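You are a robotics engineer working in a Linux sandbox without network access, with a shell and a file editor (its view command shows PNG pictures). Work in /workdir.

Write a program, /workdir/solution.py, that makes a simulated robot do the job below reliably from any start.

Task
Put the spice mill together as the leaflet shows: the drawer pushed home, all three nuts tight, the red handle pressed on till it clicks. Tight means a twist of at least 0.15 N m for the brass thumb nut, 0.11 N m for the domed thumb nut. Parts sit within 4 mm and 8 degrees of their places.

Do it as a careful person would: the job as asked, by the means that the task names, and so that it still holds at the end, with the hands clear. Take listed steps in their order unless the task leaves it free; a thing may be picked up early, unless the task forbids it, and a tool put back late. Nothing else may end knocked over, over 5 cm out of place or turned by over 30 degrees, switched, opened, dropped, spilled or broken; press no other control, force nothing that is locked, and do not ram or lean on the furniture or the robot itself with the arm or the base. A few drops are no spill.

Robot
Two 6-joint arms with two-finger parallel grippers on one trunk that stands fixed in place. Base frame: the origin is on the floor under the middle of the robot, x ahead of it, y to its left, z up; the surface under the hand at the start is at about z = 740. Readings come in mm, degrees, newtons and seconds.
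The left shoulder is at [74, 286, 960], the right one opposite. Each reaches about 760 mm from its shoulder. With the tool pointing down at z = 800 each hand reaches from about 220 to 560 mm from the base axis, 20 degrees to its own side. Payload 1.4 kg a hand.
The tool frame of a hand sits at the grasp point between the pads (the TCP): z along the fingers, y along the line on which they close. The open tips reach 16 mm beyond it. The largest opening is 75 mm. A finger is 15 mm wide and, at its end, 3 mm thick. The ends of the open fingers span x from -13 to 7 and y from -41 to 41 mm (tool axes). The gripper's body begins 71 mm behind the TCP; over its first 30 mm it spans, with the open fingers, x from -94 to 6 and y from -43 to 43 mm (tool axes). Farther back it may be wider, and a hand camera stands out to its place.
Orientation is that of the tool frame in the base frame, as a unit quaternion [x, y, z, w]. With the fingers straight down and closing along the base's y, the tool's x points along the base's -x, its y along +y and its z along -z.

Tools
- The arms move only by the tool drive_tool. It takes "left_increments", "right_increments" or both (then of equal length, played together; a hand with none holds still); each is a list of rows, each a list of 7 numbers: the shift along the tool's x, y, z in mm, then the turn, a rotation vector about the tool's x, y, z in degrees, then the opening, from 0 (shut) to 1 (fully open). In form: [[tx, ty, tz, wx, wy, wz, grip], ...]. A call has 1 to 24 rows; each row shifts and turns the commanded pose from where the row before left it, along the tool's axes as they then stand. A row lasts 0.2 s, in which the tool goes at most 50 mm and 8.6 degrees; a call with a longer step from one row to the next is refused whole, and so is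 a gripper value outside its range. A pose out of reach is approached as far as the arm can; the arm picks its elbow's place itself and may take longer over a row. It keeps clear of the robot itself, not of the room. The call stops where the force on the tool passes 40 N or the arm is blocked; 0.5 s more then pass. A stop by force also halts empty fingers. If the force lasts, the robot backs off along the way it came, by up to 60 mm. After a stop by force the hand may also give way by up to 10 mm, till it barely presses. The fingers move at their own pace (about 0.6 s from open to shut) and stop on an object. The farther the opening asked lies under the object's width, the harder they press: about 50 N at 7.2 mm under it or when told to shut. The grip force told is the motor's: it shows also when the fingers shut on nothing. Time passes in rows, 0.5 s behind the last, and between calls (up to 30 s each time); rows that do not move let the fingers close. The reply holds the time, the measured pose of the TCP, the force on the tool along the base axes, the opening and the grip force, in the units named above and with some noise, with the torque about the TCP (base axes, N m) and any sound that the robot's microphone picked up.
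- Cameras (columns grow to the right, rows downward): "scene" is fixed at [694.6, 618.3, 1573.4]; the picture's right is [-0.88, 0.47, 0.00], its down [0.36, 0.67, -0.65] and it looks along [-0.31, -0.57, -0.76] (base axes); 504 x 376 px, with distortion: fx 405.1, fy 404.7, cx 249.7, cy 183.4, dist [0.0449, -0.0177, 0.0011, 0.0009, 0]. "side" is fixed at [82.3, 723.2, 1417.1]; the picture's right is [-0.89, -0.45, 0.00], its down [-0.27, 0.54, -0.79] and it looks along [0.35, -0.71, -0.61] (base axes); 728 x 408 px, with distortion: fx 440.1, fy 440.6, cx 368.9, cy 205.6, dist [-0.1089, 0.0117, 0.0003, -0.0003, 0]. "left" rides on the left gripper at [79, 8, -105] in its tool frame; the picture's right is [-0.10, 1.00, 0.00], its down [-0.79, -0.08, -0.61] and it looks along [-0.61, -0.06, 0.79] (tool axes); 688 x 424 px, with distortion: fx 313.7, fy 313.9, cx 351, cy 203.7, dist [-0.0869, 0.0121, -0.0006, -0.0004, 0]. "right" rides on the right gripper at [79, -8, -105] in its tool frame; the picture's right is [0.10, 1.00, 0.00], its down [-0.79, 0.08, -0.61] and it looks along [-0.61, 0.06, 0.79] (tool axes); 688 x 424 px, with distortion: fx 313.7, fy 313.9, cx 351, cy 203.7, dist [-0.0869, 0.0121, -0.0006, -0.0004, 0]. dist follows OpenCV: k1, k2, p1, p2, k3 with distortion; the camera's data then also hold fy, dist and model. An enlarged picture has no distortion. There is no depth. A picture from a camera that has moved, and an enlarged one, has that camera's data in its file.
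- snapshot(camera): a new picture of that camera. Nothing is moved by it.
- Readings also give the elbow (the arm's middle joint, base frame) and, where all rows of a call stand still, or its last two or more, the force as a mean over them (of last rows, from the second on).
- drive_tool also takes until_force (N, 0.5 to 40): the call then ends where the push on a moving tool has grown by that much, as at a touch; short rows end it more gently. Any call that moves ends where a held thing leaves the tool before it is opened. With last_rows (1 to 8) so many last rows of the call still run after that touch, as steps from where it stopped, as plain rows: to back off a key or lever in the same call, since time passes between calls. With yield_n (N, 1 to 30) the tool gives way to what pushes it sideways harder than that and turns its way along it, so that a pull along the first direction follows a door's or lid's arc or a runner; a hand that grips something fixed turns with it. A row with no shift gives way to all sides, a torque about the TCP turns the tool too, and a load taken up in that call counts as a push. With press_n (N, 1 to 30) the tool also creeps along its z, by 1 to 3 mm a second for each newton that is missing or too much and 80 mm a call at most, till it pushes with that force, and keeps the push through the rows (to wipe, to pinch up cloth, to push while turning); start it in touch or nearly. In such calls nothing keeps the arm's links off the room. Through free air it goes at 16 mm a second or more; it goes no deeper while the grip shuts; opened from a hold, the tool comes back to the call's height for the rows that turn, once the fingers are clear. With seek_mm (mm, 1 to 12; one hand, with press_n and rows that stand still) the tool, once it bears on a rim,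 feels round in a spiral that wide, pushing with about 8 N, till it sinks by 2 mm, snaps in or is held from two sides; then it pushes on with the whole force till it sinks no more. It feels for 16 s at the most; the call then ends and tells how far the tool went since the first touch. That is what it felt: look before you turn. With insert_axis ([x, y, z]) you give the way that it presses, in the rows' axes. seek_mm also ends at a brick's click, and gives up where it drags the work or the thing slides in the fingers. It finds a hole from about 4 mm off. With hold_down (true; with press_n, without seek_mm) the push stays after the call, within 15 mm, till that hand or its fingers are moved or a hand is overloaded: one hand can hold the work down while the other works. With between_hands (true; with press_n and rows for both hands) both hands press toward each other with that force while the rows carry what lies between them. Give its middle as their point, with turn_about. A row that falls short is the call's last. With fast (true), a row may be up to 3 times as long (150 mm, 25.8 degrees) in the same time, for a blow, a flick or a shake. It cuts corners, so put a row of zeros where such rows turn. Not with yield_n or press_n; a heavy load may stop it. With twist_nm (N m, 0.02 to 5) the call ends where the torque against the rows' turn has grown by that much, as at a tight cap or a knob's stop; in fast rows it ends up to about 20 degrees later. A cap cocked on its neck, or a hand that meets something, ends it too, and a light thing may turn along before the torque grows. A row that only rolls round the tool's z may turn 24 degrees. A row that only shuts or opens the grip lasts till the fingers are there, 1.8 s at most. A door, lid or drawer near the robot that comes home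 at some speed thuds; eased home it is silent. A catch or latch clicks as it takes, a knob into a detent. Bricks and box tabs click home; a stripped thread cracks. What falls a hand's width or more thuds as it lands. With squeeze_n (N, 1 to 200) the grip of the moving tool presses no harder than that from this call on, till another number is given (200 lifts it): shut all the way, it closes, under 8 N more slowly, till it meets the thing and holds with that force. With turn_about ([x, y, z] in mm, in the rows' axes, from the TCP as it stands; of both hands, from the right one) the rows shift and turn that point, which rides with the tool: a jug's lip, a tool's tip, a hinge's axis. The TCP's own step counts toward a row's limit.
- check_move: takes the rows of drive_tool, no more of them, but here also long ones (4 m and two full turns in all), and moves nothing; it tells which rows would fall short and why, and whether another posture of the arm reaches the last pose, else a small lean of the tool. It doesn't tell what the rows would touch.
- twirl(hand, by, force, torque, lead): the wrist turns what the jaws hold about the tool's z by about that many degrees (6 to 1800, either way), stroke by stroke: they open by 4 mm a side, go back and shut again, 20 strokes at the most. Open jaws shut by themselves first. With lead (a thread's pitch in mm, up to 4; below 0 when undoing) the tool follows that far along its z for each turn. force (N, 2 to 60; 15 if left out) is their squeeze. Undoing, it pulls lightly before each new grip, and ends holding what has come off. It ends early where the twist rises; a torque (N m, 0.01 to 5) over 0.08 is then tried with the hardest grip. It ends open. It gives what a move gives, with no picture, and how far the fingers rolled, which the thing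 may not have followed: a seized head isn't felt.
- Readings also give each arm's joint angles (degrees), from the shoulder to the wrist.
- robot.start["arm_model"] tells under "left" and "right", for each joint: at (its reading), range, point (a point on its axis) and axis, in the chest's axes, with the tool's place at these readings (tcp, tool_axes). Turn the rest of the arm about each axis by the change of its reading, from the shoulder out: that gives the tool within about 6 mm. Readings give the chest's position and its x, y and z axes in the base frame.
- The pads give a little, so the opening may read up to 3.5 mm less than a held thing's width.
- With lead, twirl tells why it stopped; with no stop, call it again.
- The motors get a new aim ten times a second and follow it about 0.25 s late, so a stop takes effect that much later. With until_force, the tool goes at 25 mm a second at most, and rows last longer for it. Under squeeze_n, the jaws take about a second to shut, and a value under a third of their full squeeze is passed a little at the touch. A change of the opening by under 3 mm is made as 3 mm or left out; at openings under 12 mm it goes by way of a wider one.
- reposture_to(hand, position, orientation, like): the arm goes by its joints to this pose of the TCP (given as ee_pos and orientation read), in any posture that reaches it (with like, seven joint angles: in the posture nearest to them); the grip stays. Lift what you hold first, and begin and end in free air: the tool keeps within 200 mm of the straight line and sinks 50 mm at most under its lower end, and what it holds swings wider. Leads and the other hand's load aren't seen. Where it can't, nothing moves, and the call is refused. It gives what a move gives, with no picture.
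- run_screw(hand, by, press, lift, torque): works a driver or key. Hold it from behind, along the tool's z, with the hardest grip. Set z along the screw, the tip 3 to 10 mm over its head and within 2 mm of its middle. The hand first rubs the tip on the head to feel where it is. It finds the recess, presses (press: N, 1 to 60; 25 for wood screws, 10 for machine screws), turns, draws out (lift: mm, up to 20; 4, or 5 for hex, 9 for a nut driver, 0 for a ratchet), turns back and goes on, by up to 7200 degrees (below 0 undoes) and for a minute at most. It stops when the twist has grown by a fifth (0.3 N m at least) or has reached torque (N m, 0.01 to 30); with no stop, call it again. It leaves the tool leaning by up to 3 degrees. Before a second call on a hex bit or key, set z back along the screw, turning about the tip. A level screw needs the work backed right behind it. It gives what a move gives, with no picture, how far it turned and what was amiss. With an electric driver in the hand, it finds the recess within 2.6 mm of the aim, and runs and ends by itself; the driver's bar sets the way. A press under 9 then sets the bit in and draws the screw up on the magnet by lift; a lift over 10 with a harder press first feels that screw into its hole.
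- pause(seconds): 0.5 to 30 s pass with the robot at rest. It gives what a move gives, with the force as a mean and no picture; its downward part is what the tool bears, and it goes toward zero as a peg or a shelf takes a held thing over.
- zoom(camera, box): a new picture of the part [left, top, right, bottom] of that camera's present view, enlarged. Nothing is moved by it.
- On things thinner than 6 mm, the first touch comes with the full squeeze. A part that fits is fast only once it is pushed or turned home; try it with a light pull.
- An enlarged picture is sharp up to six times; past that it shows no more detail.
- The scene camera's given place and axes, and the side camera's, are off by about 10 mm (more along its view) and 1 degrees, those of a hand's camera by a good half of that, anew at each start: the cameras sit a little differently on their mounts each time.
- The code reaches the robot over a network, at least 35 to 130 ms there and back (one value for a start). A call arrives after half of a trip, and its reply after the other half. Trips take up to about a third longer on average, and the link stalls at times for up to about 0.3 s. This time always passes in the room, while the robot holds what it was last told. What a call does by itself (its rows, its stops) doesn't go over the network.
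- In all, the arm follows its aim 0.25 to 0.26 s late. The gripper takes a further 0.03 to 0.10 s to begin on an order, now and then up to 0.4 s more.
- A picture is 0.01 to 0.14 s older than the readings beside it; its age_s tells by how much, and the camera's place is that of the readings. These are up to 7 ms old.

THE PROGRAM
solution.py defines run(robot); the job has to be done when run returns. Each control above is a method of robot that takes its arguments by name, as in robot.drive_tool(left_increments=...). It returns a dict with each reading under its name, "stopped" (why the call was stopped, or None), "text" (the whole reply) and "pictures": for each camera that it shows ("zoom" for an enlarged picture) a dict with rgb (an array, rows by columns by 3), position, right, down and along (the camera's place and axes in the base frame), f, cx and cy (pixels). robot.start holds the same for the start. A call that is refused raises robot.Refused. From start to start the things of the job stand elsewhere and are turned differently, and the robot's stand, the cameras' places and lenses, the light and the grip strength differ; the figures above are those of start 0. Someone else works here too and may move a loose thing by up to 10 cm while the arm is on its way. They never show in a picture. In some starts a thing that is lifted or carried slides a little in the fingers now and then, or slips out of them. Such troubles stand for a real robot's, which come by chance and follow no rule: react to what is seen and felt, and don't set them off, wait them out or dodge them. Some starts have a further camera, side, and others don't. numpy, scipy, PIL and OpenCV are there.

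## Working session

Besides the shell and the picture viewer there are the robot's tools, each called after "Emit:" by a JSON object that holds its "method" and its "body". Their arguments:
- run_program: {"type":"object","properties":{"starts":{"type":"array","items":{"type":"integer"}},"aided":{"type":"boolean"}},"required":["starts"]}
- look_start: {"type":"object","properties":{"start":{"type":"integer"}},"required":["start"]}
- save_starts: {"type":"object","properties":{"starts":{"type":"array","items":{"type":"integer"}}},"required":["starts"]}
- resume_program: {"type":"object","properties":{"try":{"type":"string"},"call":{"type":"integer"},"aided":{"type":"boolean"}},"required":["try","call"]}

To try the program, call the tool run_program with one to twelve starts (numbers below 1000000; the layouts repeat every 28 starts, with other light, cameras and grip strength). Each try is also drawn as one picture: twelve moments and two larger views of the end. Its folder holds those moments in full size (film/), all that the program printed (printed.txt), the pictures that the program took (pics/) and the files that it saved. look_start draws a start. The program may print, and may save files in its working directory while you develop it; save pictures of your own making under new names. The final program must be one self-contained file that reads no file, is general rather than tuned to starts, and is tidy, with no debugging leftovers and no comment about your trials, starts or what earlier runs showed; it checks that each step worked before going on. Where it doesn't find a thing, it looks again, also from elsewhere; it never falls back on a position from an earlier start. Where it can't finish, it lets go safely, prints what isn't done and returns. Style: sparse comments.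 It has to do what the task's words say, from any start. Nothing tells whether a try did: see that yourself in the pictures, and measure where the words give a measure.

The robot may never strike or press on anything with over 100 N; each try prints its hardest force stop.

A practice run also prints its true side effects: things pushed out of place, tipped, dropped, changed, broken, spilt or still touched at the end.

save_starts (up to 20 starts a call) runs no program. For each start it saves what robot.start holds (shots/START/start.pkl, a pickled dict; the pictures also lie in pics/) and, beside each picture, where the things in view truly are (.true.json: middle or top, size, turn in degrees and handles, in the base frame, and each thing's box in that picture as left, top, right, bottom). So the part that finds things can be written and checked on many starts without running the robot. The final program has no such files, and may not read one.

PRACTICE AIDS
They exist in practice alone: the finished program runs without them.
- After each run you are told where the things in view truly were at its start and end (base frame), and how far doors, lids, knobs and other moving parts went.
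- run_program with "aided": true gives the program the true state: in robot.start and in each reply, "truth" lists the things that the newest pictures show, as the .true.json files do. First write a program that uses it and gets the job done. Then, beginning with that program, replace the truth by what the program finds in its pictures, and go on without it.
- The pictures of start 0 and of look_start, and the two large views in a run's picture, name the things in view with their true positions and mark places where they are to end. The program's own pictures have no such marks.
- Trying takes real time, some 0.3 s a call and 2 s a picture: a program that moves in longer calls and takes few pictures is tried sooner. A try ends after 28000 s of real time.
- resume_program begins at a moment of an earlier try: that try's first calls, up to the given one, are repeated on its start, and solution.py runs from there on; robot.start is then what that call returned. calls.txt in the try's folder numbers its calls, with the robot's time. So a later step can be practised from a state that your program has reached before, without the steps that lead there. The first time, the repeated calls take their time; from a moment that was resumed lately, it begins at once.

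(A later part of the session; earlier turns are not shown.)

```bash
cd /workdir; cat src/a_core.py
```

```text
"""Assembles the spice mill. Lengths are in mm, angles in degrees, poses are 4x4 matrices."""
import collections
import functools
import itertools

import cv2
import numpy as np
from scipy.spatial import cKDTree

TABLE = 740.0
UP = np.array([0.0, 0.0, 1.0])


class Trouble(Exception):
    """A step did not work out."""


# ---------------------------------------------------------------- geometry

def rot(v):
    return cv2.Rodrigues(np.radians(np.asarray(v, float)))[0]


def rotvec(R):
    return np.degrees(cv2.Rodrigues(np.ascontiguousarray(R[:3, :3]))[0].ravel())


def frame(p=(0, 0, 0), R=None):
    T = np.eye(4)
    T[:3, 3] = p
    if R is not None:
        T[:3, :3] = R
    return T


def shift(x=0.0, y=0.0, z=0.0):
    return frame((x, y, z))


def turn(x=0.0, y=0.0, z=0.0):
    return frame(R=rot((x, y, z)))


def twist(x):
    return frame(x[:3], rot(x[3:]))


def inv(T):
    return frame(-T[:3, :3].T @ T[:3, 3], T[:3, :3].T)


def apply(T, P):
    return np.asarray(P, float) @ T[:3, :3].T + T[:3, 3]


def moved(T, d):
    return frame(T[:3, 3] + d, T[:3, :3])


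def blend(A, B, t):
    return frame(A[:3, 3] + t * (B[:3, 3] - A[:3, 3]), A[:3, :3] @ rot(t * rotvec(A[:3, :3].T @ B[:3, :3])))


def norm(v):
    return float(np.linalg.norm(v))


def unit(v):
    return np.asarray(v, float) / np.maximum(np.linalg.norm(v, axis=-1, keepdims=True), 1e-9)


def wrap(a, period=360.0):
    return (a + period / 2) % period - period / 2


def heading(v):
    return float(np.degrees(np.arctan2(v[1], v[0])))


def direction(a):
    return np.array([np.cos(np.radians(a)), np.sin(np.radians(a)), 0.0])


def angle(u, v):
    return float(np.degrees(np.arccos(np.clip(unit(u) @ unit(v), -1, 1))))


def standing(p, yaw=0.0):
    return frame(p, rot((0, 0, yaw)))


def level(pose, height):
    """The pose, set upright at a height."""
    return standing((*pose[:2, 3], height), heading(pose[:2, 0] + (pose[1, 1], -pose[0, 1])))


def pointing(p, yaw, lean=0.0):
    """Tool pose with the fingers down, leaning towards yaw; the camera is on the other side."""
    return frame(p, rot((0, 0, yaw)) @ rot((0, 180 - lean, 0)))


def quaternion_matrix(q):
    v, s = np.array(q[:3], float), norm(q[:3])
    return rot(unit(v) * np.degrees(2 * np.arctan2(s, q[3])))


class Kinematics:
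    """Closed-form model of one arm. Angles: azimuth, shoulder, elbow, wrist pitch, wrist yaw, roll."""

    def __init__(self, model, chest):
        point, at = np.array(model['point']) + chest, model['at']
        self.sign = np.sign(model['axis'][0][2])
        self.base = np.array([*point[0, :2], point[1, 2]])
        self.out = norm(point[1, :2] - point[0, :2])
        self.upper, self.fore = norm(point[3] - point[1]), norm(point[4] - point[3])
        self.bend = at[1] + at[3] - angle(point[4] - point[3], UP)
        link = direction(self.sign * at[0]) * np.sin(np.radians(sum(at[1:5]))) + UP * np.cos(np.radians(sum(at[1:5])))
        self.link = (point[5] - point[4]) @ link
        self.tcp = np.array(model['tool_axes']) @ (np.array(model['tcp']) + chest - point[4] - self.link * link)
        self.tcp[1] = 0.0
        ends = np.array(model['range'])[[0, 1, 3, 4, 5, 6]] - np.array([0, 0, 0, 0, 90, 0])[:, None]
        self.limits = np.sort(ends * np.array([self.sign, 1, 1, 1, self.sign, self.sign])[:, None], axis=1)

    def plane(self, a):
        """Elbow, wrist pitch axis and wrist centre as (outwards, up) from the base."""
        t = np.radians([a[1], a[1] + a[2] - self.bend, a[1] + a[2] + a[3]])
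        steps = np.c_[np.sin(t), np.cos(t)] * np.array([[self.upper], [self.fore], [self.link]])
        return np.cumsum(steps, axis=0) + (self.out, 0)

    def forward(self, a):
        r, z = self.plane(a)[2]
        R = rot((0, 0, a[0])) @ rot((0, a[1] + a[2] + a[3], 0)) @ rot((a[4], 0, 0)) @ rot((0, 0, a[5]))
        return frame(self.base + r * direction(a[0]) + z * UP + R @ self.tcp, R)

    def inverse(self, T):
        w = T[:3, 3] - T[:3, :3] @ self.tcp - self.base
        azimuth = heading(w)
        R = rot((0, 0, -azimuth)) @ T[:3, :3]
        pitch = np.arctan2(R[0, 2], R[2, 2]) % (2 * np.pi)
        r, z = norm(w[:2]) - self.out - self.link * np.sin(pitch), w[2] - self.link * np.cos(pitch)
        c = (r * r + z * z - self.upper ** 2 - self.fore ** 2) / (2 * self.upper * self.fore)
        if abs(c) > 1:
            return None
        elbow = np.arccos(c)
        shoulder = np.arctan2(r, z) - np.arctan2(self.fore * np.sin(elbow), self.upper + self.fore * c)
        shoulder, elbow, pitch, yaw, roll = np.degrees(
            [shoulder, elbow, pitch, -np.arcsin(np.clip(R[1, 2], -1, 1)), np.arctan2(R[1, 0], R[1, 1])])
        return np.array([azimuth, shoulder, elbow + self.bend, pitch - shoulder - elbow - self.bend, yaw, roll])

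    def slack(self, a):
        """Degrees to the nearest joint limit or to a stretched elbow."""
        return min((a - self.limits[:, 0]).min(), (self.limits[:, 1] - a).min(), a[2] - self.bend - 18)

    def levers(self, a):
        """Levers by which the arm's weight bends its joints."""
        elbow, pitch, wrist = self.plane(a)[:, 0]
        pitch_sine, yaw_sine = np.sin(np.radians([a[1] + a[2] + a[3], a[4]]))
        hand = wrist + 45 * pitch_sine
        sideways = yaw_sine * np.cos(np.radians(a[1] + a[2] + a[3]))
        return np.array([0, (elbow + pitch - 500) / 500, (hand - elbow - 250) / 250, (hand - pitch) / 100, sideways, 0])


# ---------------------------------------------------------------- pictures

def gradient_tensor(image):
    """Squared relative colour gradient: its two doubled-angle parts and its size."""
    scale = 1 / (4 * (image.mean(2, keepdims=True) + 40))
    gx, gy = cv2.Sobel(image, -1, 1, 0) * scale, cv2.Sobel(image, -1, 0, 1) * scale
    return np.dstack([(gx * gx - gy * gy).sum(2), 2 * (gx * gy).sum(2), (gx * gx + gy * gy).sum(2)])


class View:
    """A picture and the pose of the camera that took it."""

    def __init__(self, picture):
        self.rgb = picture['rgb']
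        self.size = np.array(self.rgb.shape[1::-1])
        self.f = np.array([picture['f'], picture.get('fy', picture['f'])])
        self.centre = np.array([picture['cx'], picture['cy']])
        self.dist = np.array(picture.get('dist', np.zeros(5)), float)
        u, _, vt = np.linalg.svd(np.array([picture['right'], picture['down'], picture['along']]).T)
        self.pose = self.given = frame(picture['position'], u @ vt)
        self.blocks = []

    @functools.lru_cache(12)
    def level(self, k):
        """The smoothed picture, halved k times."""
        return cv2.pyrDown(self.level(k - 1)) if k else cv2.GaussianBlur(self.rgb.astype(np.float32), (0, 0), 0.7)

    @functools.lru_cache(6)
    def gradient(self, k):
        return gradient_tensor(self.level(k))

    def project(self, P):
        d = apply(inv(self.pose), P)
        ahead = d[..., 2:] > 1
        p = d[..., :2] / np.where(ahead, d[..., 2:], 1)
        r2 = (p * p).sum(-1, keepdims=True)
        if self.dist.any():
            k1, k2, p1, p2 = self.dist[:4]
            p = p * (1 + k1 * r2 + k2 * r2 * r2 + 2 * (p @ (p2, p1))[..., None]) + r2 * (p2, p1)
        return np.where(ahead & (r2 < 2.5), p * self.f + self.centre, -1e4)

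    def rays(self, uv):
        """Directions in the camera's own axes."""
        p = (np.asarray(uv, float).reshape(-1, 1, 2) - self.centre) / self.f
        p = cv2.undistortPointsIter(p, np.eye(3), self.dist, None, None, (3, 30, 1e-7))[:, 0]
        return np.c_[p, np.ones(len(p))]

    def inside(self, uv, margin=0):
        return ((uv >= margin) & (uv <= self.size - 1 - margin)).all(-1)

    def clear(self, margin):
        """Mask of the pixels that lie at least so far from the gripper."""
        uv = np.mgrid[:self.size[1]:4, :self.size[0]:4][::-1].transpose(1, 2, 0) + 1.5
        covered = hidden(self.pose[:3, 3], apply(self.pose, 400 * self.rays(uv)), self.blocks).reshape(uv.shape[:2])
        return cv2.erode(cv2.resize(np.uint8(~covered), self.size), np.ones((2 * margin + 1,) * 2))

    def sample(self, image, uv):
        return cv2.remap(image, uv.astype(np.float32), None, cv2.INTER_LINEAR, borderMode=cv2.BORDER_REPLICATE)


# ---------------------------------------------------------------- one hand

SOFTNESS = np.array([0.72, 0.72, 0.72, 5.5, 5.5, 5.5])  # degrees for each N m
FRICTION = np.array([0.16, 0.27, 0.26, 0.22, 0.13, 0.15])  # degrees by which a moving joint trails


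class Hand:
    """One arm with its gripper and camera. Poses going in and out are true ones, not readings."""

    def __init__(self, robot, name):
        self.robot, self.name, self.reply = robot, name, robot.start
        self.kin = Kinematics(robot.start['arm_model'][name], np.array(robot.start['chest position']))
        self.offsets = np.zeros(6)
        self.sag = np.zeros(6)
        self.root = self.tip = np.eye(4)
        self.lens = View(robot.start['pictures'][name])
        self.camera = self.nominal = inv(self.reading) @ self.lens.given
        self.lead, self.trim, self.lever = np.zeros(6), np.zeros(6), np.zeros(3)
        self.restart()
        self.grip, self.bears, self.held, self.heard = 1.0, 0.0, 0.0, ''
        self.part = self.load = self.taken = self.other = None

    @property
    def reading(self):
        return frame(self.reply[self.name + '_ee_pos'], quaternion_matrix(self.reply[self.name + '_orientation']))

    @property
    def pose(self):
        return self.true(self.reading)

    @property
    def width(self):
        return self.reply[self.name + '_grip_width']

    @property
    def force(self):
        return np.array(self.reply[self.name + '_contact_force'])

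    @property
    def squeezes(self):
        return self.reply[self.name + '_finger_force'] > 10

    def true(self, reading, play=0.0):
        a = self.kin.inverse(reading)
        return reading if a is None else self.pose_at(a + (0, 0, 0, 0, play, 0))

    def pose_at(self, a):
        return self.root @ self.kin.forward(a + self.offsets + self.sag * self.kin.levers(a)) @ self.tip

    def angles(self, T):
        """The joint readings at which the tool is truly at T, or None."""
        a = self.kin.inverse(inv(self.root) @ T @ inv(self.tip))
        return None if a is None else a - self.offsets - self.sag * self.kin.levers(a - self.offsets)

    def slack(self, T):
        a = self.angles(T)
        return -99.0 if a is None else self.kin.slack(a)

    def reach(self, T):
        a = self.angles(T)
        if a is None:
            raise Trouble('a pose is out of the %s arm\'s reach' % self.name)
        return a

    def give(self, a):
        """How far the soft joints are bent by the force that the hand bears."""
        heights = np.array([apply(self.kin.forward(a + e), self.lever)[2] for e in (np.zeros(6), *np.eye(6) * 0.1)])
        return self.trim + SOFTNESS * np.degrees((heights[1:] - heights[0]) * 10) * self.borne / 1000

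    def drive(self, path, lead=True, grips=None, **options):
        """Plays one row for each set of joint angles, allowing for friction and load."""
        rows, most = [], 20 if options.get('fast') else 8.4
        for a, self.grip in zip(path, grips or [self.grip] * len(path)):
            self.lead = np.clip(self.lead + 2 * (a - self.goal), -FRICTION, FRICTION) * lead
            self.borne += np.clip(self.bears - self.borne, -2, 2)
            self.goal, aim = a, self.kin.forward(a + self.lead - self.give(a))
            step = inv(self.aim) @ aim
            for k in range(int(max(norm(step[:3, 3]) / 48, norm(rotvec(step)) / most)) + 1, 0, -1):
                step = inv(self.aim) @ blend(self.aim, aim, 1 / k)
                rows.append([*step[:3, 3].round(1).tolist(), *rotvec(step).round(2).tolist(), float(self.grip)])
                self.aim = self.aim @ twist(rows[-1][:6])
        for k in range(0, len(rows), 24):
            self.reply = self.robot.drive_tool(**{self.name + '_increments': rows[k:k + 24]}, **options)
            self.heard += str(self.reply.get('heard') or '')
            if self.reply['stopped']:
                self.other.reply = self.reply
                self.other.restart()
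                self.restart()
                if 'twist_nm' in options:
                    return
                raise Trouble('the %s hand was %s' % (self.name, self.reply['stopped']))

    def restart(self):
        """Takes up the command where the robot has left it."""
        self.aim, self.borne = self.reading, 0.0
        self.goal = self.kin.inverse(self.aim)

    def line(self, T, step=25.0):
        """Moves straight to T and eases into it."""
        start = self.pose_at(self.goal)
        count = int(max(norm(T[:3, 3] - start[:3, 3]) / step, norm(rotvec(inv(start) @ T)) / 7)) + 1
        shares = [*np.linspace(0, 1, count + 1)[1:-1], 1 - 0.3 / count, 1.0]
        self.drive([self.reach(blend(start, T, t)) for t in shares])

    def settle(self, T, tolerance=0.7, tries=3, swing=4.0):
        """Comes to rest at T. A dying sway shakes the joints out of their friction."""
        goal = self.reach(T)
        outwards = unit((T[:3, 3] - self.kin.base) * (1, 1, 0))
        sway = self.reach(moved(T, outwards * -1.1 + np.cross(UP, outwards) * 0.8 - UP * 0.3)) - goal
        for _ in range(tries):
            if norm(T[:3, 3] - self.pose[:3, 3]) < tolerance and norm(rotvec(inv(T) @ self.pose)) < 1:
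                break
            self.drive([goal - sway * swing * k for k in (1, -0.82, 0.67, -0.55, 0.42, -0.32, 0.25, -0.15, 0.07, 0)], False)
            self.trim = np.clip(self.trim + 0.6 * (self.kin.inverse(self.reading) - goal), -1.5, 1.5)

    def bear(self, force=0.0, point=None):
        """From the next move on, allows for so much upward force at a point, which then rides with the tool."""
        self.bears = force
        if point is not None:
            self.lever = apply(inv(self.pose), point)

    def press(self, force, point=None):
        """Bears down on what the hand holds or touches, or eases off, by degrees."""
        self.bear(force, point)
        self.drive([self.goal] * int(abs(force - self.borne) / 2 + 2.5))

    def fingers(self, width):
        self.grip = float(np.clip(width / 75, 0, 1))
        for _ in range(3):
            self.drive([self.goal] * 2)
            if self.squeezes if width == 0 else abs(self.width - 75 * self.grip) < 3:
                break

    def pinch(self, width):
        """Shuts the fingers. Tells whether they hold something of the given width."""
        self.fingers(0)
        return abs(self.width + 1 - width) < 3

    def look(self, points=None, pad=6.0):
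        """Takes a picture, enlarged round the given points if there are any."""
        if points is None:
            picture = self.robot.snapshot(camera=self.name)['pictures'][self.name]
        else:
            self.lens.pose = self.pose @ self.camera
            uv = self.lens.project(points)
            reach = pad * self.lens.f[0] / norm(np.mean(points, axis=0) - self.lens.pose[:3, 3])
            low, high = np.clip([uv.min(0) - reach, uv.max(0) + reach], 0, self.lens.size)
            half = self.lens.size / 2 * np.clip(((high - low) / self.lens.size).max(), 1 / 6, 0.98)
            middle = np.clip((low + high) / 2, half, self.lens.size - half)
            box = [int(round(v)) for v in (*(middle - half), *(middle + half))]
            picture = self.robot.zoom(camera=self.name, box=box)['pictures']['zoom']
        view = View(picture)
        view.hand, view.width, view.reading = self, self.width, view.given @ inv(self.nominal)
        return self.locate(view)

    def locate(self, view, pose=None):
        view.pose = self.true(view.reading) @ self.camera if pose is None else pose
        view.tool = view.pose @ inv(self.camera)
        view.blocks = [gripper(view.width).at(view.tool)]
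        return view

    def ascent(self, a, height):
        """Joint angles on the way up to a height. The tool leans outwards only where it has to."""
        path = [a]
        while self.pose_at(a)[2, 3] < height and len(path) < 40:
            b = self.angles(moved(self.pose_at(a), 12 * UP))
            a = b if b is not None and self.kin.slack(b) > min(2, self.kin.slack(a)) else a - (0, 1.5, 0, 0, 0, 0)
            path.append(a)
        return path

    def rise(self, by):
        self.drive(self.ascent(self.goal, self.pose_at(self.goal)[2, 3] + by - 6))

    def steps(self, path, size):
        """Joint angles along a path, so close that the tool goes no farther than size from one to the next."""
        found = []
        for a, b in zip(path, path[1:]):
            A, B = self.kin.forward(a), self.kin.forward(b)
            count = int(np.ceil(max(norm(B[:3, 3] - A[:3, 3]), 4.7 * np.abs(b - a).max(), 5 * norm(rotvec(inv(A) @ B))) / size))
            found += [a + (b - a) * (k + 1) / count for k in range(count)]
        return found

    def swing(self, path):
        """Moves through a list of joint angles."""
        way = [self.goal]
        way += self.steps(way + path, 38) or path[-1:]
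        way.insert(-1, 0.3 * way[-2] + 0.7 * way[-1])
        self.drive(way[1:])
```

```bash
cd /workdir; cat src/d_shapes.py src/e_bench.py
```

```text
# ---------------------------------------------------------------- the gripper and the parts

FINGER = np.array([(-70, -90, 2.5, 24), (-50.1, -61.4, 2.5, 23.86), (-30, -46.9, 2.2, 15.61), (-10.4, -28.5, 0.58, 7.64), (16, -6.4, 0, 2.84)])
HOUSINGS = np.array([((-94, -45, -120), (7, 45, -59)), ((-80, -36, -150), (-8, 36, -120)), ((-134, -90, -230), (46, 90, -140)),
                     ((66, -25, -131), (103, 25, -93)), ((-14, -15, -135), (70, 15, -105))], float)
HALF_HOUSINGS = np.ptp(HOUSINGS, axis=1)[..., None] / 2
AROUND = range(0, 360, 15)
LEANS = (-20, -10, 0, 10, 18, 26, 34, 42, 46, 49)
SIDEWAYS = (-90, -60, -50, 50, 60, 75, 90)
UNDER = (-120, -105, -75, 55, 105, 120, 128, 135)


def finger_pair(width):
    rings = np.array([[(6, inner, z), (6, outer, z), (3 + back / 2, outer, z), (back, inner + 2, z), (back, inner, z)]
                      for z, back, inner, outer in FINGER]) + (0, width / 2, 0)
    return solid(rings), solid(rings[:, ::-1] * (1, -1, 1))


def gripper(width):
    return Shape(*finger_pair(width), block((-94, 7), (-45, 45), (-100, -59)))


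def gripper_distance(P, shut, opened):
    """Least distance of points (columns, in the tool frame) from the hand, with the fingers anywhere between two widths."""
    x, y, z = P
    back, outer = np.interp(z, FINGER[:, 0], FINGER[:, 1]), np.interp(z, FINGER[:, 0], FINGER[:, 3])
    finger = np.max([z - 16, -80 - z, x - 6, 0.77 * (back - x), shut / 2 - abs(y), 0.93 * (abs(y) - opened / 2 - outer)], axis=0)
    return min(finger.min(initial=25), (np.abs(P - HOUSINGS.mean(1)[..., None]) - HALF_HOUSINGS).max(1).min(initial=25))


@functools.lru_cache(8)
def gripper_corners(width):
    tips = [(x, side * (width / 2 + y), z) for z, back, inner, outer in FINGER[[0, 4]] for x in (back, 6) for y in (0, outer) for side in (1, -1)]
    return np.array(tips + [corner for box in HOUSINGS for corner in itertools.product(*box.T)])


def surface_points(piece, spacing=4.0):
    points, faces = piece
    a, b, c = points[faces.T]
    size = np.cumsum(np.linalg.norm(np.cross(b - a, c - a), axis=1) / 2 + 1e-9)
    chosen = np.searchsorted(size, np.arange(0, size[-1], spacing ** 2))
    shares = np.random.default_rng(0).dirichlet((0.6, 0.6, 0.6), len(chosen))
    return np.einsum('nk,nkj->nj', shares, points[faces[chosen]])


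def disc_profile(inner, outer, height, inside, outside):
    """A ring with chamfers of the given sizes."""
    lower = [(inner, inside), (inner + inside, 0), (outer - outside, 0), (outer, outside)]
    return lower + [(r, height - z) for r, z in lower[::-1]]


def peg(radius, low, high, T):
    return lathe([(0, low), (radius, low), (radius, high - 0.8), (radius - 0.8, high), (0, high)], T, 14)


def rim(radius, height, T=np.eye(4)):
    """The edge of a hole in a flat top."""
    return lathe([(radius, height), (radius + 0.01, height), (radius, height + 0.02)], T)


Grip = collections.namedtuple('Grip', 'pose width lean')


def grips(point, width, floor, beyond=5.0, yaws=AROUND, leans=LEANS):
    """Tool poses that pinch a part at a point, with the tips past it but above the floor."""
    found = []
    for yaw, lean in itertools.product(yaws, leans):
        room = (point[2] - floor - 6.2 * abs(np.sin(np.radians(lean)))) / np.cos(np.radians(min(abs(lean), 85)))
        found.append(Grip(pointing(point, yaw, lean) @ shift(z=np.clip(room, 1.5, beyond) - 16), width, lean))
    return found


def round_grips(height, width, floor, beyond, length):
    """Grips across a round part from all sides, and from end to end, for when it lies."""
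    ends = [Grip(shift(z=length / 2) @ turn(z=yaw) @ turn(x=side * 90) @ shift(z=min(beyond, width / 5) - 16), length, side * 180)
            for yaw in range(0, 360, 6) for side in (1, -1)]
    return grips((0, 0, height), width, floor, beyond, leans=LEANS + SIDEWAYS + UNDER) + ends


# Colours as the logarithms of green, of red over green and of blue over green.
WALNUT, PINE, STEEL, IRON = (4.1, 0.34, -0.29), (4.55, 0.25, -0.36), (4.5, 0.08, -0.1), (3.75, 0.01, -0.02)
BRASS, WHITE, RED, GREEN, CREAM = (4.45, 0.28, -1.04), (4.95, 0.05, -0.09), (3.9, 0.95, -0.11), (4.6, -0.12, -0.19), (5.1, 0.08, -0.12)


class Part:
    """A thing of the job. Its origin is at the foot of its axis; once it is on the mill, seat is its pose there."""

    def __init__(self, name, pieces, colour, weight=0.0, grips=(), spin=True, flips=False, polished=False):
        self.name, self.shape, self.colour, self.weight = name, Shape(*pieces), colour, weight
        self.grips, self.spin, self.flips, self.polished = grips, spin, flips, polished
        self.cloud = surface_points(self.shape.at(np.eye(4)))
        self.box = np.array([self.shape.points.min(0), self.shape.points.max(0)])
        self.height, self.radius = self.box[1, 2], np.linalg.norm(self.shape.points[:, :2], axis=1).max()
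        self.pose = self.seat = self.last = None

    @property
    def middle(self):
        return apply(self.pose, self.box.mean(0))

    @property
    def mesh(self):
        return self.shape.at(self.pose)

    def corners(self, T):
        return apply(T, list(itertools.product(*self.box.T)))


STUDS = (shift(-54, 54), shift(54, -54))
CRANK = shift(z=147) @ turn(z=-90)
DROOPING = CRANK @ shift(11) @ turn(y=3) @ shift(-11)
PIN = shift(88)
HANDLE = PIN @ shift(z=5)
DRAWER = shift(-62.2, 0, 12)


def make_parts():
    turns = (np.eye(4), turn(z=180))
    body = [block((-64, 72), (-72, 72), (0, 12), 2), block((-70.2, 70.2), (-70.2, 70.2), (66, 76), 6.5),
            block((-62.2, 62), (47.4, 61.8), (12, 66)), block((-62.2, 62), (-61.8, -47.4), (12, 66)),
            block((50, 61.9), (-47.4, 47.4), (12, 66)), block((-62.1, -50), (-47.4, 47.4), (50.4, 66)),
            rim(20.5, 76), *(peg(2.85, 76, 100.2, T) for T in STUDS)]
    drawer = [block((-7.7, 0), (-52.8, 52.8), (0, 41.3), 1),
              block((0, 100.2), (-46.1, 46.1), (0, 2, 33.4, 35, 36, 36, 35, 33.4, 4.4), 3, (1, 0, 0, 0.4, 1.8, 3.5, 4.9, 5.3, 5.3)),
              lathe([(0, 0), (4.7, 0), (4.7, 6.3), (8.8, 9.2), (8.8, 18.7), (7.3, 20.2), (0, 20.2)], shift(-7.7, 0, 21.2) @ turn(y=-90), 16)]
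    hopper = [lathe([(25.5, 0), (31.05, 0), (31.05, 13), (29.2, 13), (41.9, 35.8), (38.8, 35.8), (25.5, 13)], sides=36),
              lathe([(4.2, 34.5), (10.1, 34.5), (10.1, 49.3), (9.4, 50), (5.7, 50), (4.2, 48.5)], sides=20),
              *(block((9, 41), (-4, 4), (34.4, 38.2), T=T) for T in turns), *(block((28, 88), (-12.05, 12.05), (0, 3.5), 6.3, T=T) for T in turns),
              *(rim(3.55, 3.5, T @ shift(76.4)) for T in turns)]
    crank = [lathe([(4.1, 0), (11.03, 0), (11.03, 15.1), (10.33, 15.8), (5.05, 15.8), (4.1, 14.85)]), block((8, 95.8), (-6.7, 6.7), (0, 5), 1),
             peg(2.92, 5, 23.6, PIN)]
    ring = [(14.7, 0), (19, 0), (20, 1), (20, 16), (24.5, 16), (24.5, 27), (23.5, 28), (18.95, 28), (14.7, 15.8)]
    spindle = [(0, 0), (3, 0), (3, 10), (13.5, 10), (8, 29.3), (3.93, 29.3), (3.93, 109.7), (2.85, 110.4), (2.85, 122.8), (2.05, 123.6), (0, 123.6)]
    nut = [(3.3, 0), (7.7, 0), (7.7, 7.3), (11.25, 7.3), (11.25, 19.3), (11, 20), (4.16, 20), (3.3, 19.15)]
    wheel = [(4.47, 0), (16.7, 0), (16.7, 8.55), (16.58, 9), (5.28, 9), (4.47, 8.2)]
    dome = [(3.2, 0.8), (4.05, 0), (10.4, 0), (10.9, 0.5), (10.9, 13.7), (10.65, 13.9), (10, 16.7), (8.05, 19.7), (4.8, 22), (0, 23), (0, 10), (3.2, 10)]
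    handle = [(3, 1.5), (4.5, 0), (8.9, 0), (12.92, 10), (13, 18), (11.96, 26), (7.85, 31.2), (4, 32.6), (0, 33), (0, 19), (3, 19)]
    walls = [g for y in (43.5, -43.5) for g in grips((45, y, 30), 5.3, 0, 10, (0, 180))]
    walls += grips((-1.2, -20, 33), 13, 0, 8, (90,)) + grips((-1.2, 20, 33), 13, 0, 8, (270,))
    ledges = [g for y in (45.3, -45.3) for g in grips((0, y, 72), 49.7, 0, 6, (0, 180))]
    washer = [lathe(disc_profile(3.55, 10.5, 3, 0.6, 0.5))]
    flat = [Grip(pointing((0, 0, 1), yaw, lean) @ shift(-min(lean / 3, 4), 0, -16), 21, lean) for yaw in AROUND for lean in (1, 12, 24)]
    parts = [Part('body', body, WALNUT, 0, ledges, spin=False),
             Part('spindle', [lathe(spindle, sides=16)], STEEL, 1.05, grips((0, 0, 98), 7.9, 0, 12) + grips((0, 0, 80), 7.9, 0, 3, leans=SIDEWAYS + UNDER)),
             Part('crank', crank, IRON, 0.8, grips((0, 0, 12), 22, 6, 6), spin=False),
             *(Part(which + ' washer', washer, STEEL, 0.07, grips((0, 0, 2), 21, -2.5, 3) + flat, flips=True) for which in ('first', 'second')),
             Part('hopper', hopper, IRON, 3, grips((0, 0, 46), 20.2, 39.5, 7), spin=False),
             Part('drawer', drawer, PINE, 1, walls, spin=False),
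             Part('wheel', [lathe(wheel, sides=36)], BRASS, 0.6, round_grips(6, 33.6, 1.8, 4.2, 9), flips=True),
             *(Part(which + ' brass nut', [lathe(nut)], BRASS, 0.5, round_grips(14, 22.8, 6, 6, 20)) for which in ('first', 'second')),
             Part('handle', [lathe(handle, sides=24)], RED, 0.15, round_grips(16, 26, 2, 7, 33)),
             Part('ring burr', [lathe(ring, sides=36)], STEEL, 1.5, round_grips(23.5, 49, 17.5, 6, 28)),
             Part('domed nut', [lathe(dome)], STEEL, 0.5, round_grips(9, 22, 2.5, 5.5, 23), polished=True),
             Part('spacer', [lathe(disc_profile(4.42, 8.02, 12, 0.82, 0.5))], WHITE, 0.02, round_grips(7.5, 16, 2, 4, 12), flips=True)]
    parts[0].cloud = parts[0].cloud[np.hypot(*parts[0].cloud.T[:2]) > 20.4]
    return {part.name: part for part in parts}


# ---------------------------------------------------------------- the bench and the ways across it

Option = collections.namedtuple('Option', 'cost hand grip tool pose')
HOVER = 42.0
REGRASP = 5.0
NOTHING = np.zeros((0, 3))


def holders(green, cream):
    """Meshes of the pegs, the cup and the rests that are fixed to the boards."""
    pegs = [lathe([(0, 0), (7, 0), (7, 8), (2.2, 8), (2.2, 14), (0, 14)], cream @ shift(-110, y), 14) for y in (-20, 40)]
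    cup = lathe([(0, 0), (21, 0), (21, 29), (15.5, 29), (15.5, 2), (0, 2)], cream @ shift(100, -105))
    rests = [block((7, 43), (y - 4.5, y + 4.5), (0, 9), T=green) for y in (72.5, 20.5)]
    return [*pegs, cup, block((77, 123), (-128, -82), (0, 5), 4, T=cream), *rests]


def lying(part, spot, yaw):
    """Pose of a round part on its side, with its top towards yaw."""
    return standing(spot + UP * part.radius, yaw) @ turn(y=90) @ shift(z=-part.height / 2)


def cheapest(takes, puts):
    """The cheapest pair of a way to take a part and a way to put it that share their grip."""
    return min(((takes[key].cost + puts[key].cost, takes[key], puts[key]) for key in takes if key in puts),
               key=lambda pair: pair[0], default=(np.inf, None, None))


class Bench:
    """Knows where everything stands and where there is room for the hands."""

    def __init__(self, robot):
        self.hands = [Hand(robot, name) for name in ('left', 'right')]
        self.hands[0].other, self.hands[1].other = self.hands[::-1]
        self.parts = make_parts()
        self.body = self.parts['body']
        self.body.seat = np.eye(4)
        self.boards, self.holders, self.fixed = [], [], NOTHING
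        self.reserved = self.blocked = self.clutter = NOTHING
        self.tours, self.troubles = 0, (Trouble, robot.Refused)

    def set_boards(self, green, cream):
        """Takes the poses of the boards' tops. The leaflet leans behind them and the table ends before them."""
        self.boards, self.holders = [green, cream], holders(green, cream)
        self.centre = (green[:3, 3] + cream[:3, 3]) / 2 * (1, 1, 0) + TABLE * UP
        side = np.linspace(-150, 150, 61)
        edge = np.array([p for s in side for e in (-150, 150) for p in ((s, e, 0), (e, s, 0))])
        leaflet = [self.centre + (168 + 0.56 * z, y, z) for z in range(0, 270, 9) for y in range(-216, 217, 9)]
        self.fixed = np.vstack([*(apply(T, edge) for T in self.boards), *map(surface_points, self.holders), leaflet])

    def homes(self, part):
        """Where a part lies if it is in its holder."""
        green, cream = self.boards
        return {'spindle': [cream @ shift(100, -105, 2)], 'crank': [green @ shift(25, 90.5, 9) @ turn(z=-90)],
                'washer': [cream @ shift(-110, y, 8) for y in (-20, 40)]}.get(part.name.split()[-1], [])

    def floor(self, P):
        on_board = sum((np.maximum(np.abs((P - T[:3, 3]) @ T[:3, :2]) - 130, 0) ** 2) @ (1, 1) < 400 for T in self.boards)
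        return TABLE + 10 * np.minimum(on_board, 1)

    def placed(self, *but):
        """The parts whose place is known and that no hand holds."""
        return [p for p in self.parts.values() if p.pose is not None and p not in but and all(h.part is not p for h in self.hands)]

    def mill(self):
        return [part for part in self.parts.values() if part.seat is not None]

    def set_mill(self, pose):
        for part in self.mill():
            part.pose = pose @ part.seat

    def lose(self, part, last):
        part.last = last
        for gone in self.mill() if part is self.body else [part]:
            gone.pose = None

    def safe_height(self):
        """Above this the hands are clear of the parts whose place is not known."""
        tops = [part.height + (0 if part.seat is None else part.seat[2, 3]) for part in self.parts.values() if part.pose is None]
        return TABLE + 40 + max(tops, default=-np.inf)

    def cloud(self, *but):
        return np.vstack([self.fixed, self.clutter, self.blocked, *(apply(part.pose, part.cloud) for part in self.placed(*but))])

    def gap(self, tool, cloud, shut, opened):
        """Room between the gripper and its surroundings. The finger tips may come close to the table."""
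        corners, back = apply(tool, gripper_corners(opened)), inv(moved(tool, 3 * UP))
        x, y, z = P = back[:3, :3] @ cloud.T + back[:3, 3:]
        P = P.compress((np.abs(x + 15) < 140) & (np.abs(y) < np.where(z > -115, 70, 110)) & (np.abs(z + 105) < 145), axis=1)
        above = corners[:, 2] - self.floor(corners)
        above[8:16] *= 6 if above[8:16].min() > 0 else 1
        return min(above.min(), gripper_distance(P, shut, opened))

    def travel(self, hand, goal):
        """Moves a hand by the lowest way that is free."""
        start, end, hand.trim = hand.goal, hand.reach(goal), np.zeros(6)
        cloud, widths = self.cloud(), sorted((hand.width, hand.width if hand.part else hand.grip * 75))
        tree = cKDTree(cloud)

        def room(tool):
            gap = self.gap(tool, cloud, *widths)
            if hand.part:
                P = apply(tool @ hand.load, hand.part.cloud[::len(hand.part.cloud) // 300 + 1])
                gap = min(gap, (P[:, 2] - self.floor(P)).min(), tree.query(P, distance_upper_bound=30)[0].min() - 2)
            return gap

        ends = [(tool[:3, 3], room(tool)) for tool in (hand.pose_at(start), goal)]
        best = (-np.inf, None)
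        lowest = max(self.safe_height(), 830 * (norm(ends[0][0] - ends[1][0]) > 120))
        for height in (lowest, *(height for height in (830, 860, 895, 930, 970, 1015, 1060) if height > lowest)):
            path = [start, hand.ascent(start, height)[-1], hand.ascent(end, height)[-1], end]
            spare = 0.0
            for tool in map(hand.pose_at, hand.steps(path, 14)):
                need = min(15, *(0.6 * gap - 1 + 0.08 * norm(tool[:3, 3] - at) for at, gap in ends))
                spare = min(spare, room(tool) - need)
                if spare < best[0]:
                    break
            best = max(best, (spare, path), key=lambda way: way[0])
            if spare >= 0:
                break
        note('tight way', best[0], np.array([g for _, g in ends]), ' < '.join(f.name for f in _tb.extract_stack()[-2:-5:-1])) if best[0] < -2 else 0
        if best[0] < -12:
            raise Trouble('there is no free way for the %s hand' % hand.name)
        hand.swing(best[1][1:])

    def park(self, hand):
        rest = pointing((250, -hand.kin.sign * 440, 990), -hand.kin.sign * 20)
        if norm(hand.pose[:3, 3] - rest[:3, 3]) > 40:
            self.travel(hand, rest)

    def use(self, hand):
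        self.park(hand.other)

    def options(self, part, poses, away=HOVER * UP, leans=None, tip=0.0, grips=None):
        """For each hand and kind of grip, the best way to hold a part at one of the poses and to move it away.
        With tip, a part held from the side may stand that far askew."""
        reachable, found = [], {}
        for pose, (number, grip) in itertools.product(poses, enumerate(grips or part.grips)):
            if leans is not None and grip.lean not in leans:
                continue
            if tip and abs(grip.lean) > 45:
                heel = pose @ turn(z=heading(grip.pose[:3, 1]) - 90)
                pose = moved(heel @ turn(y=np.sign(grip.lean) * tip) @ inv(heel) @ pose, UP * part.radius * np.sin(np.radians(tip)))
            tool = pose @ grip.pose
            if abs(tool[2, 1]) > 0.32 or tool[2, 2] > 0.05:
                continue
            for hand in self.hands:
                slack = hand.slack(moved(tool, away))
                if slack > 2 and (slack := min(slack, hand.slack(tool))) > 2:
                    cost = 5 / slack + (angle(tool[:3, 2], -UP) / 45) ** 2 + 20 * tool[2, 1] ** 2 + abs(hand.angles(tool)[5]) / 300
                    reachable.append(((hand.name, grip.lean if part.spin else number), Option(cost, hand, grip, tool, pose)))
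        cloud = self.cloud(part)
        cloud = cloud[np.linalg.norm(cloud - poses[0][:3, 3], axis=1) < 330]
        for key, option in sorted(reachable, key=lambda item: item[1].cost):
            if key in found and found[key].cost < option.cost + 0.25:
                continue
            width = option.grip.width
            gap = gripper_distance(apply(inv(option.grip.pose), part.cloud).T, width + 12, width + 12) + 3
            for share in (0, 0.25, 0.55, 1):
                if gap > 2.5:
                    gap = min(gap, self.gap(moved(option.tool, away * share), cloud, width, width + 12))
            cost = option.cost + 12 / max(gap, 1) ** 1.5
            if gap > 2.5 and (key not in found or cost < found[key].cost):
                found[key] = option._replace(cost=cost)
        return found

    def spots(self, part, things):
        """Free, level places for a part, in reach of the hands and apart from each other."""
        grid = self.centre + [(x, y, 0) for x in range(-160, 101, 15) for y in range(-450, 451, 15)]
        grid[:, 2] = self.floor(grid)
        size = np.ptp(part.box, axis=0)[:2].max() / 2
        level = np.all([self.floor(grid + (min(size, 35) + 12) * direction(a)) == grid[:, 2] for a in range(0, 360, 30)], axis=0)
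        room = things.query(grid[:, :2])[0] - size
        reach = np.array([np.linalg.norm((grid - hand.kin.base)[:, :2], axis=1) for hand in self.hands])
        cost = np.maximum(reach - ((470,), (420,)), 0).T @ (0.1, 0.4) + np.maximum(260 - reach, 0).sum(0) - np.minimum(room, 75)
        found = []
        for k in np.argsort(cost):
            if level[k] and room[k] > (22 if part.spin else 0) and all(norm(grid[k] - spot) > 85 for spot in found):
                found.append(grid[k])
        return found[:6 if part.spin else 4]

    def rests(self, part, avoid):
        """Places and attitudes in which a part can be left: for each, the ways to put it there and to take it again."""
        things = np.vstack([self.cloud(part), *avoid])
        things = cKDTree(things[things[:, 2] > TABLE + 11, :2])
        found, upright = [], part.pose[2, 2] > 0.7
        if part.name == 'spindle':
            return [(self.options(part, self.homes(part)),) * 2]
        for spot in self.spots(part, things):
            for yaw in (0,) if part.spin else range(0, 360, 30):
                pose = standing(spot, yaw) @ frame(-part.box.mean(0) * (1, 1, 0))
                if things.query(apply(pose, part.cloud)[:, :2])[0].min() > 9:
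                    takes = self.options(part, [pose])
                    tipped = {} if upright else self.options(part, [pose], leans=SIDEWAYS, tip=16)
                    found.append(({**{key: o._replace(cost=o.cost + 1.5) for key, o in tipped.items()}, **takes}, takes))
            for yaw in () if upright or not part.spin else range(0, 360, 45):
                takes = self.options(part, [lying(part, spot, yaw)])
                found.append((takes, takes))
        return found

    def attitudes(self, part):
        """The part's pose, in each of the forms that look alike."""
        pose = part.pose
        if part.spin and abs(pose[2, 2]) < 0.7:
            pose = pose @ turn(z=heading(-pose[2, :3]))
        return [pose, pose @ shift(z=part.height) @ turn(y=180) @ turn(z=180)] if part.flips else [pose]

    def ease(self, part):
        return min((option.cost for option in self.options(part, self.attitudes(part)).values()), default=np.inf)

    def route(self, part, goals):
        """The first move on the best way to one of the goals: how to take the part, how to put it, and whether that is all."""
        here = self.options(part, self.attitudes(part))
        cost, take, put = cheapest(here, goals or {})
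        best = (cost, take, put, True)
        if here and cost > REGRASP + 2:
            rests = self.rests(part, [self.reserved] if goals is None else [])
            onward = [cheapest(takes, goals)[0] if goals is not None else cheapest(takes, takes)[0] / 4 for _, takes in rests]
            if goals is not None:
                onward = [min(rest, *(cheapest(takes, puts)[0] + REGRASP + more for (puts, _), more in zip(rests, onward)))
                          for (_, takes), rest in zip(rests, onward)]
            for (puts, _), rest in zip(rests, onward):
                cost, take, put = cheapest(here, puts)
                best = min(best, (cost + REGRASP + rest, take, put, False), key=lambda way: way[0])
        if best[1] is None or best[0] == np.inf:
            raise Trouble('no grip can move the %s' % part.name)
        return best[1:]
```

```bash
cd /workdir; cat src/g_handle.py; cat dev/p1.py
```

```text
# ---------------------------------------------------------------- taking and putting parts

def spun(pose, like):
    """The pose, turned about its own z to come closest to another."""
    R = pose[:3, :3].T @ like[:3, :3]
    return pose @ turn(z=np.degrees(np.arctan2(R[1, 0] - R[0, 1], R[0, 0] + R[1, 1])))


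class Handler(Lookout):
    """Moves parts about."""

    def pick(self, part, option, lift):
        """Takes a part. Tells whether it did: it does not if the part is not quite where it was thought to be."""
        hand, grip = option.hand, option.grip
        self.use(hand)
        part.pose, hand.grip = option.pose, min(grip.width + 12, 75) / 75
        self.travel(hand, moved(option.tool, HOVER * UP))
        if part is self.body:
            self.sight_mill(hand.look(part.corners(part.pose)))
        else:
            self.inspect(hand, part)
        tool = (spun(part.pose, option.pose) if part.spin else part.pose) @ grip.pose
        if norm(tool[:3, 3] - option.tool[:3, 3]) > 7 or norm(rotvec(inv(tool) @ option.tool)) > 8:
            return False
        hand.line(moved(tool, 14 * UP))
        hand.line(tool, 5)
        hand.settle(tool, swing=2.5, tries=2)
        if not hand.pinch(grip.width):
            note('missed', hand.width, (inv(tool) @ hand.pose)[:3, 3])
            self.let_go(hand, grip.width + 12)
            self.lose(part, part.middle)
            raise Trouble('the fingers missed the %s' % part.name)
        note('pick', part.name, hand.name, grip.lean, 'off', (inv(tool) @ hand.pose)[:3, 3], 'width', hand.width)
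        hand.part, hand.held, hand.taken = part, hand.width, option._replace(tool=tool, pose=tool @ inv(grip.pose))
        hand.load = frame((inv(hand.pose) @ tool)[:3, 3] * (1, 0, 1)) @ inv(grip.pose)
        if lift:
            hand.bear(-part.weight, part.middle)
            hand.line(moved(hand.pose, lift * UP), 10)
        return True

    def keep(self, hand):
        """Makes sure that the hand still has its part."""
        if hand.width < hand.held - 3:
            raise Trouble('the %s slipped out of the fingers' % hand.part.name)

    def let_go(self, hand, width, rise=HOVER):
        hand.bears, hand.borne, hand.trim = 0.0, 0.0, np.zeros(6)
        hand.drive([hand.kin.inverse(hand.reading)], False)
        hand.fingers(width)
        hand.part = None
        hand.rise(rise)

    def put_down(self, option):
        hand = option.hand
        part = hand.part
        self.travel(hand, moved(option.tool, HOVER * UP))
        self.keep(hand)
        self.sight_load(hand, hand.look(part.corners(hand.pose @ hand.load)))
        pose = spun(option.pose, hand.pose @ hand.load) if part.spin else option.pose
        tool = pose @ inv(hand.load)
        if hand.slack(tool) < 0 or self.gap(tool, NOTHING, hand.width, hand.width + 12) < 0:
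            pose = option.tool @ hand.load
            tool = moved(option.tool, UP * max((self.rested(part, pose) - pose)[2, 3], 0))
        hand.line(moved(tool, 8 * UP), 12)
        hand.bear(0.3 - part.weight)
        hand.line(moved(tool, -2 * UP), 3)
        pose = hand.pose @ hand.load
        note('put down', part.name, hand.name, option.grip.lean, (hand.pose - tool)[:3, 3], hand.force)
        self.let_go(hand, hand.width + 12)
        if pose[2, 2] > 0.7:
            pose = spun(standing(pose[:3, 3]), pose)
        part.pose = option.pose if option is hand.taken else self.rested(part, pose)

    def fetch(self, part, goals, lift=HOVER):
        """Gets a part into a hand, by way of other grips where needed, and returns the goal that this grip can reach.
        Without goals, it puts the part out of the way."""
        for _ in range(8):
            take, put, last = self.route(part, goals)
            note('route', part.name, take.hand.name, take.grip.lean, take.cost, put.cost, last, put.pose[:3, 3], put.pose[2, 2])
            if self.pick(part, take, lift):
                if last:
                    return put
                self.put_down(put)
                lift = HOVER
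                if goals is None:
                    return None
        raise Trouble('the %s could not be got hold of' % part.name)

    def line_up(self, hand, seat, like, offset, first=False):
        """Looks at the held part and the mill and returns the tool pose that holds the part off its seat by the offset."""
        self.keep(hand)
        held = hand.part.corners(hand.pose @ hand.load)
        view = hand.look(np.r_[held, held - unit(self.body.pose[:3, :3] @ offset) * (35 if first else 20)], 22 if first else 10)
        self.sight_load(hand, view, 1.0 if first else 0.5)
        self.sight_mill(view, 3.0 if first else 1.0)
        DEBUG(view, [(hand.part.shape, view.tool @ hand.load), (Shape(*[p.mesh for p in self.mill()]), np.eye(4))], 'line up ' + hand.part.name)
        return self.aim_at(hand, seat, like, offset)

    def aim_at(self, hand, seat, like, offset):
        pose = self.body.pose @ frame(offset) @ seat
        return (spun(pose, like @ hand.load) if hand.part.spin else pose) @ inv(hand.load)

    def off_seat(self, hand, seat):
        """Where the held part is, as seen from its seat, in the mill's axes."""
        return (inv(self.body.pose) @ hand.pose @ hand.load)[:3, 3] - seat[:3, 3]

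    def approach(self, hand, seat, like, entry):
        """Brings the held part to rest just above the place where it meets the mill."""
        tool = self.line_up(hand, seat, like, (entry + 3.5) * UP, True)
        hand.line(tool, 6)
        for _ in range(3):
            hand.settle(tool, 0.5)
            tool = self.line_up(hand, seat, like, (entry + 3.5) * UP)
            note('above', self.off_seat(hand, seat))
            if norm(self.off_seat(hand, seat)[:2]) < 0.7:
                break

    def sink(self, hand, seat, like, height):
        """Lowers the held part along the mill's axis to a height above its seat, feeling round if it catches."""
        weight = hand.part.weight
        for radius in (2.5, 5.0, None):
            hand.bear(-weight)
            hand.line(self.aim_at(hand, seat, like, (height - 2) * UP), 3)
            top = self.off_seat(hand, seat)[2]
            note('sink', height, self.off_seat(hand, seat))
            if top < height + 1.8 or radius is None:
                return top < height + 1.8
            hand.bear(1.5 - weight)
            circle = [radius * min(k / 8, 1, (22 - k) / 3) * direction(45 * k) + UP * top for k in range(1, 23)]
            hand.drive([hand.reach(self.aim_at(hand, seat, like, offset)) for offset in circle])
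            note('wiggle', radius, self.off_seat(hand, seat), hand.force)
            if self.off_seat(hand, seat)[2] < height + 1.8:
                return True

    def recover(self):
        """Gets the hands free and clear after a trouble, and finds what has gone missing."""
        self.blocked = NOTHING
        for hand in self.hands:
            hand.press(-hand.part.weight if hand.part else 0)
            if hand.part and hand.width < hand.held - 3:
                self.lose(hand.part, hand.pose[:3, 3])
                hand.part = None
            if hand.squeezes and hand.part in (None, self.body):
                self.let_go(hand, hand.width + 12, 70)
            elif hand.pose[2, 3] < 965:
                hand.rise(70)
        if self.boards:
            self.find(self.body)
            for hand in self.hands:
                if hand.part:
                    self.use(hand)
                    self.put_down(hand.taken)
            for part in self.parts.values():
                if part.pose is None and part.last is not None:
                    self.search(part)
def run(robot):
    rng=np.random.default_rng(1);out=[]
    H=[Hand(robot,n) for n in('left','right')]
    for h in H: h.other=H[h is H[0]]
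    for h in H: h.swing([h.reach(pointing((300,-h.kin.sign*480,990),-h.kin.sign*20))])
    while len(out)<700:
        h=H[len(out)%4>0];az=rng.uniform(-75,75);p=h.kin.base*(1,1,0)+direction(az)*rng.uniform(130,400)+UP*rng.choice([745,760,790,830,900])
        T=pointing(p,az+rng.uniform(-180,180) if rng.random()<.4 else az+rng.normal()*25,rng.choice([-20,-10,0,0,10,18,26,34,42,50,60,75,90,-50]))
        if h.slack(T)<2 or p[0]<170 or abs(T[2,1])>.32: continue
        a=h.reach(T);P=apply(T,gripper_corners(40))
        if P[:,0].min()>210: continue
        rows=[];A=h.aim
        for t in (.25,.5,.75,1):
            B=h.kin.forward(h.goal+(a-h.goal)*t);s=inv(A)@B;A=B;rows.append([*map(float,s[:3,3]),*map(float,rotvec(s)),.5])
        try: r=robot.check_move(**{h.name+'_increments':rows})
        except robot.Refused as e: r={'text':'refused '+str(e)}
        out.append((h.name,T,a,r['text']))
    _pk.dump(out,open('probe.pkl','wb'));print(out[0][3],list(r))
```

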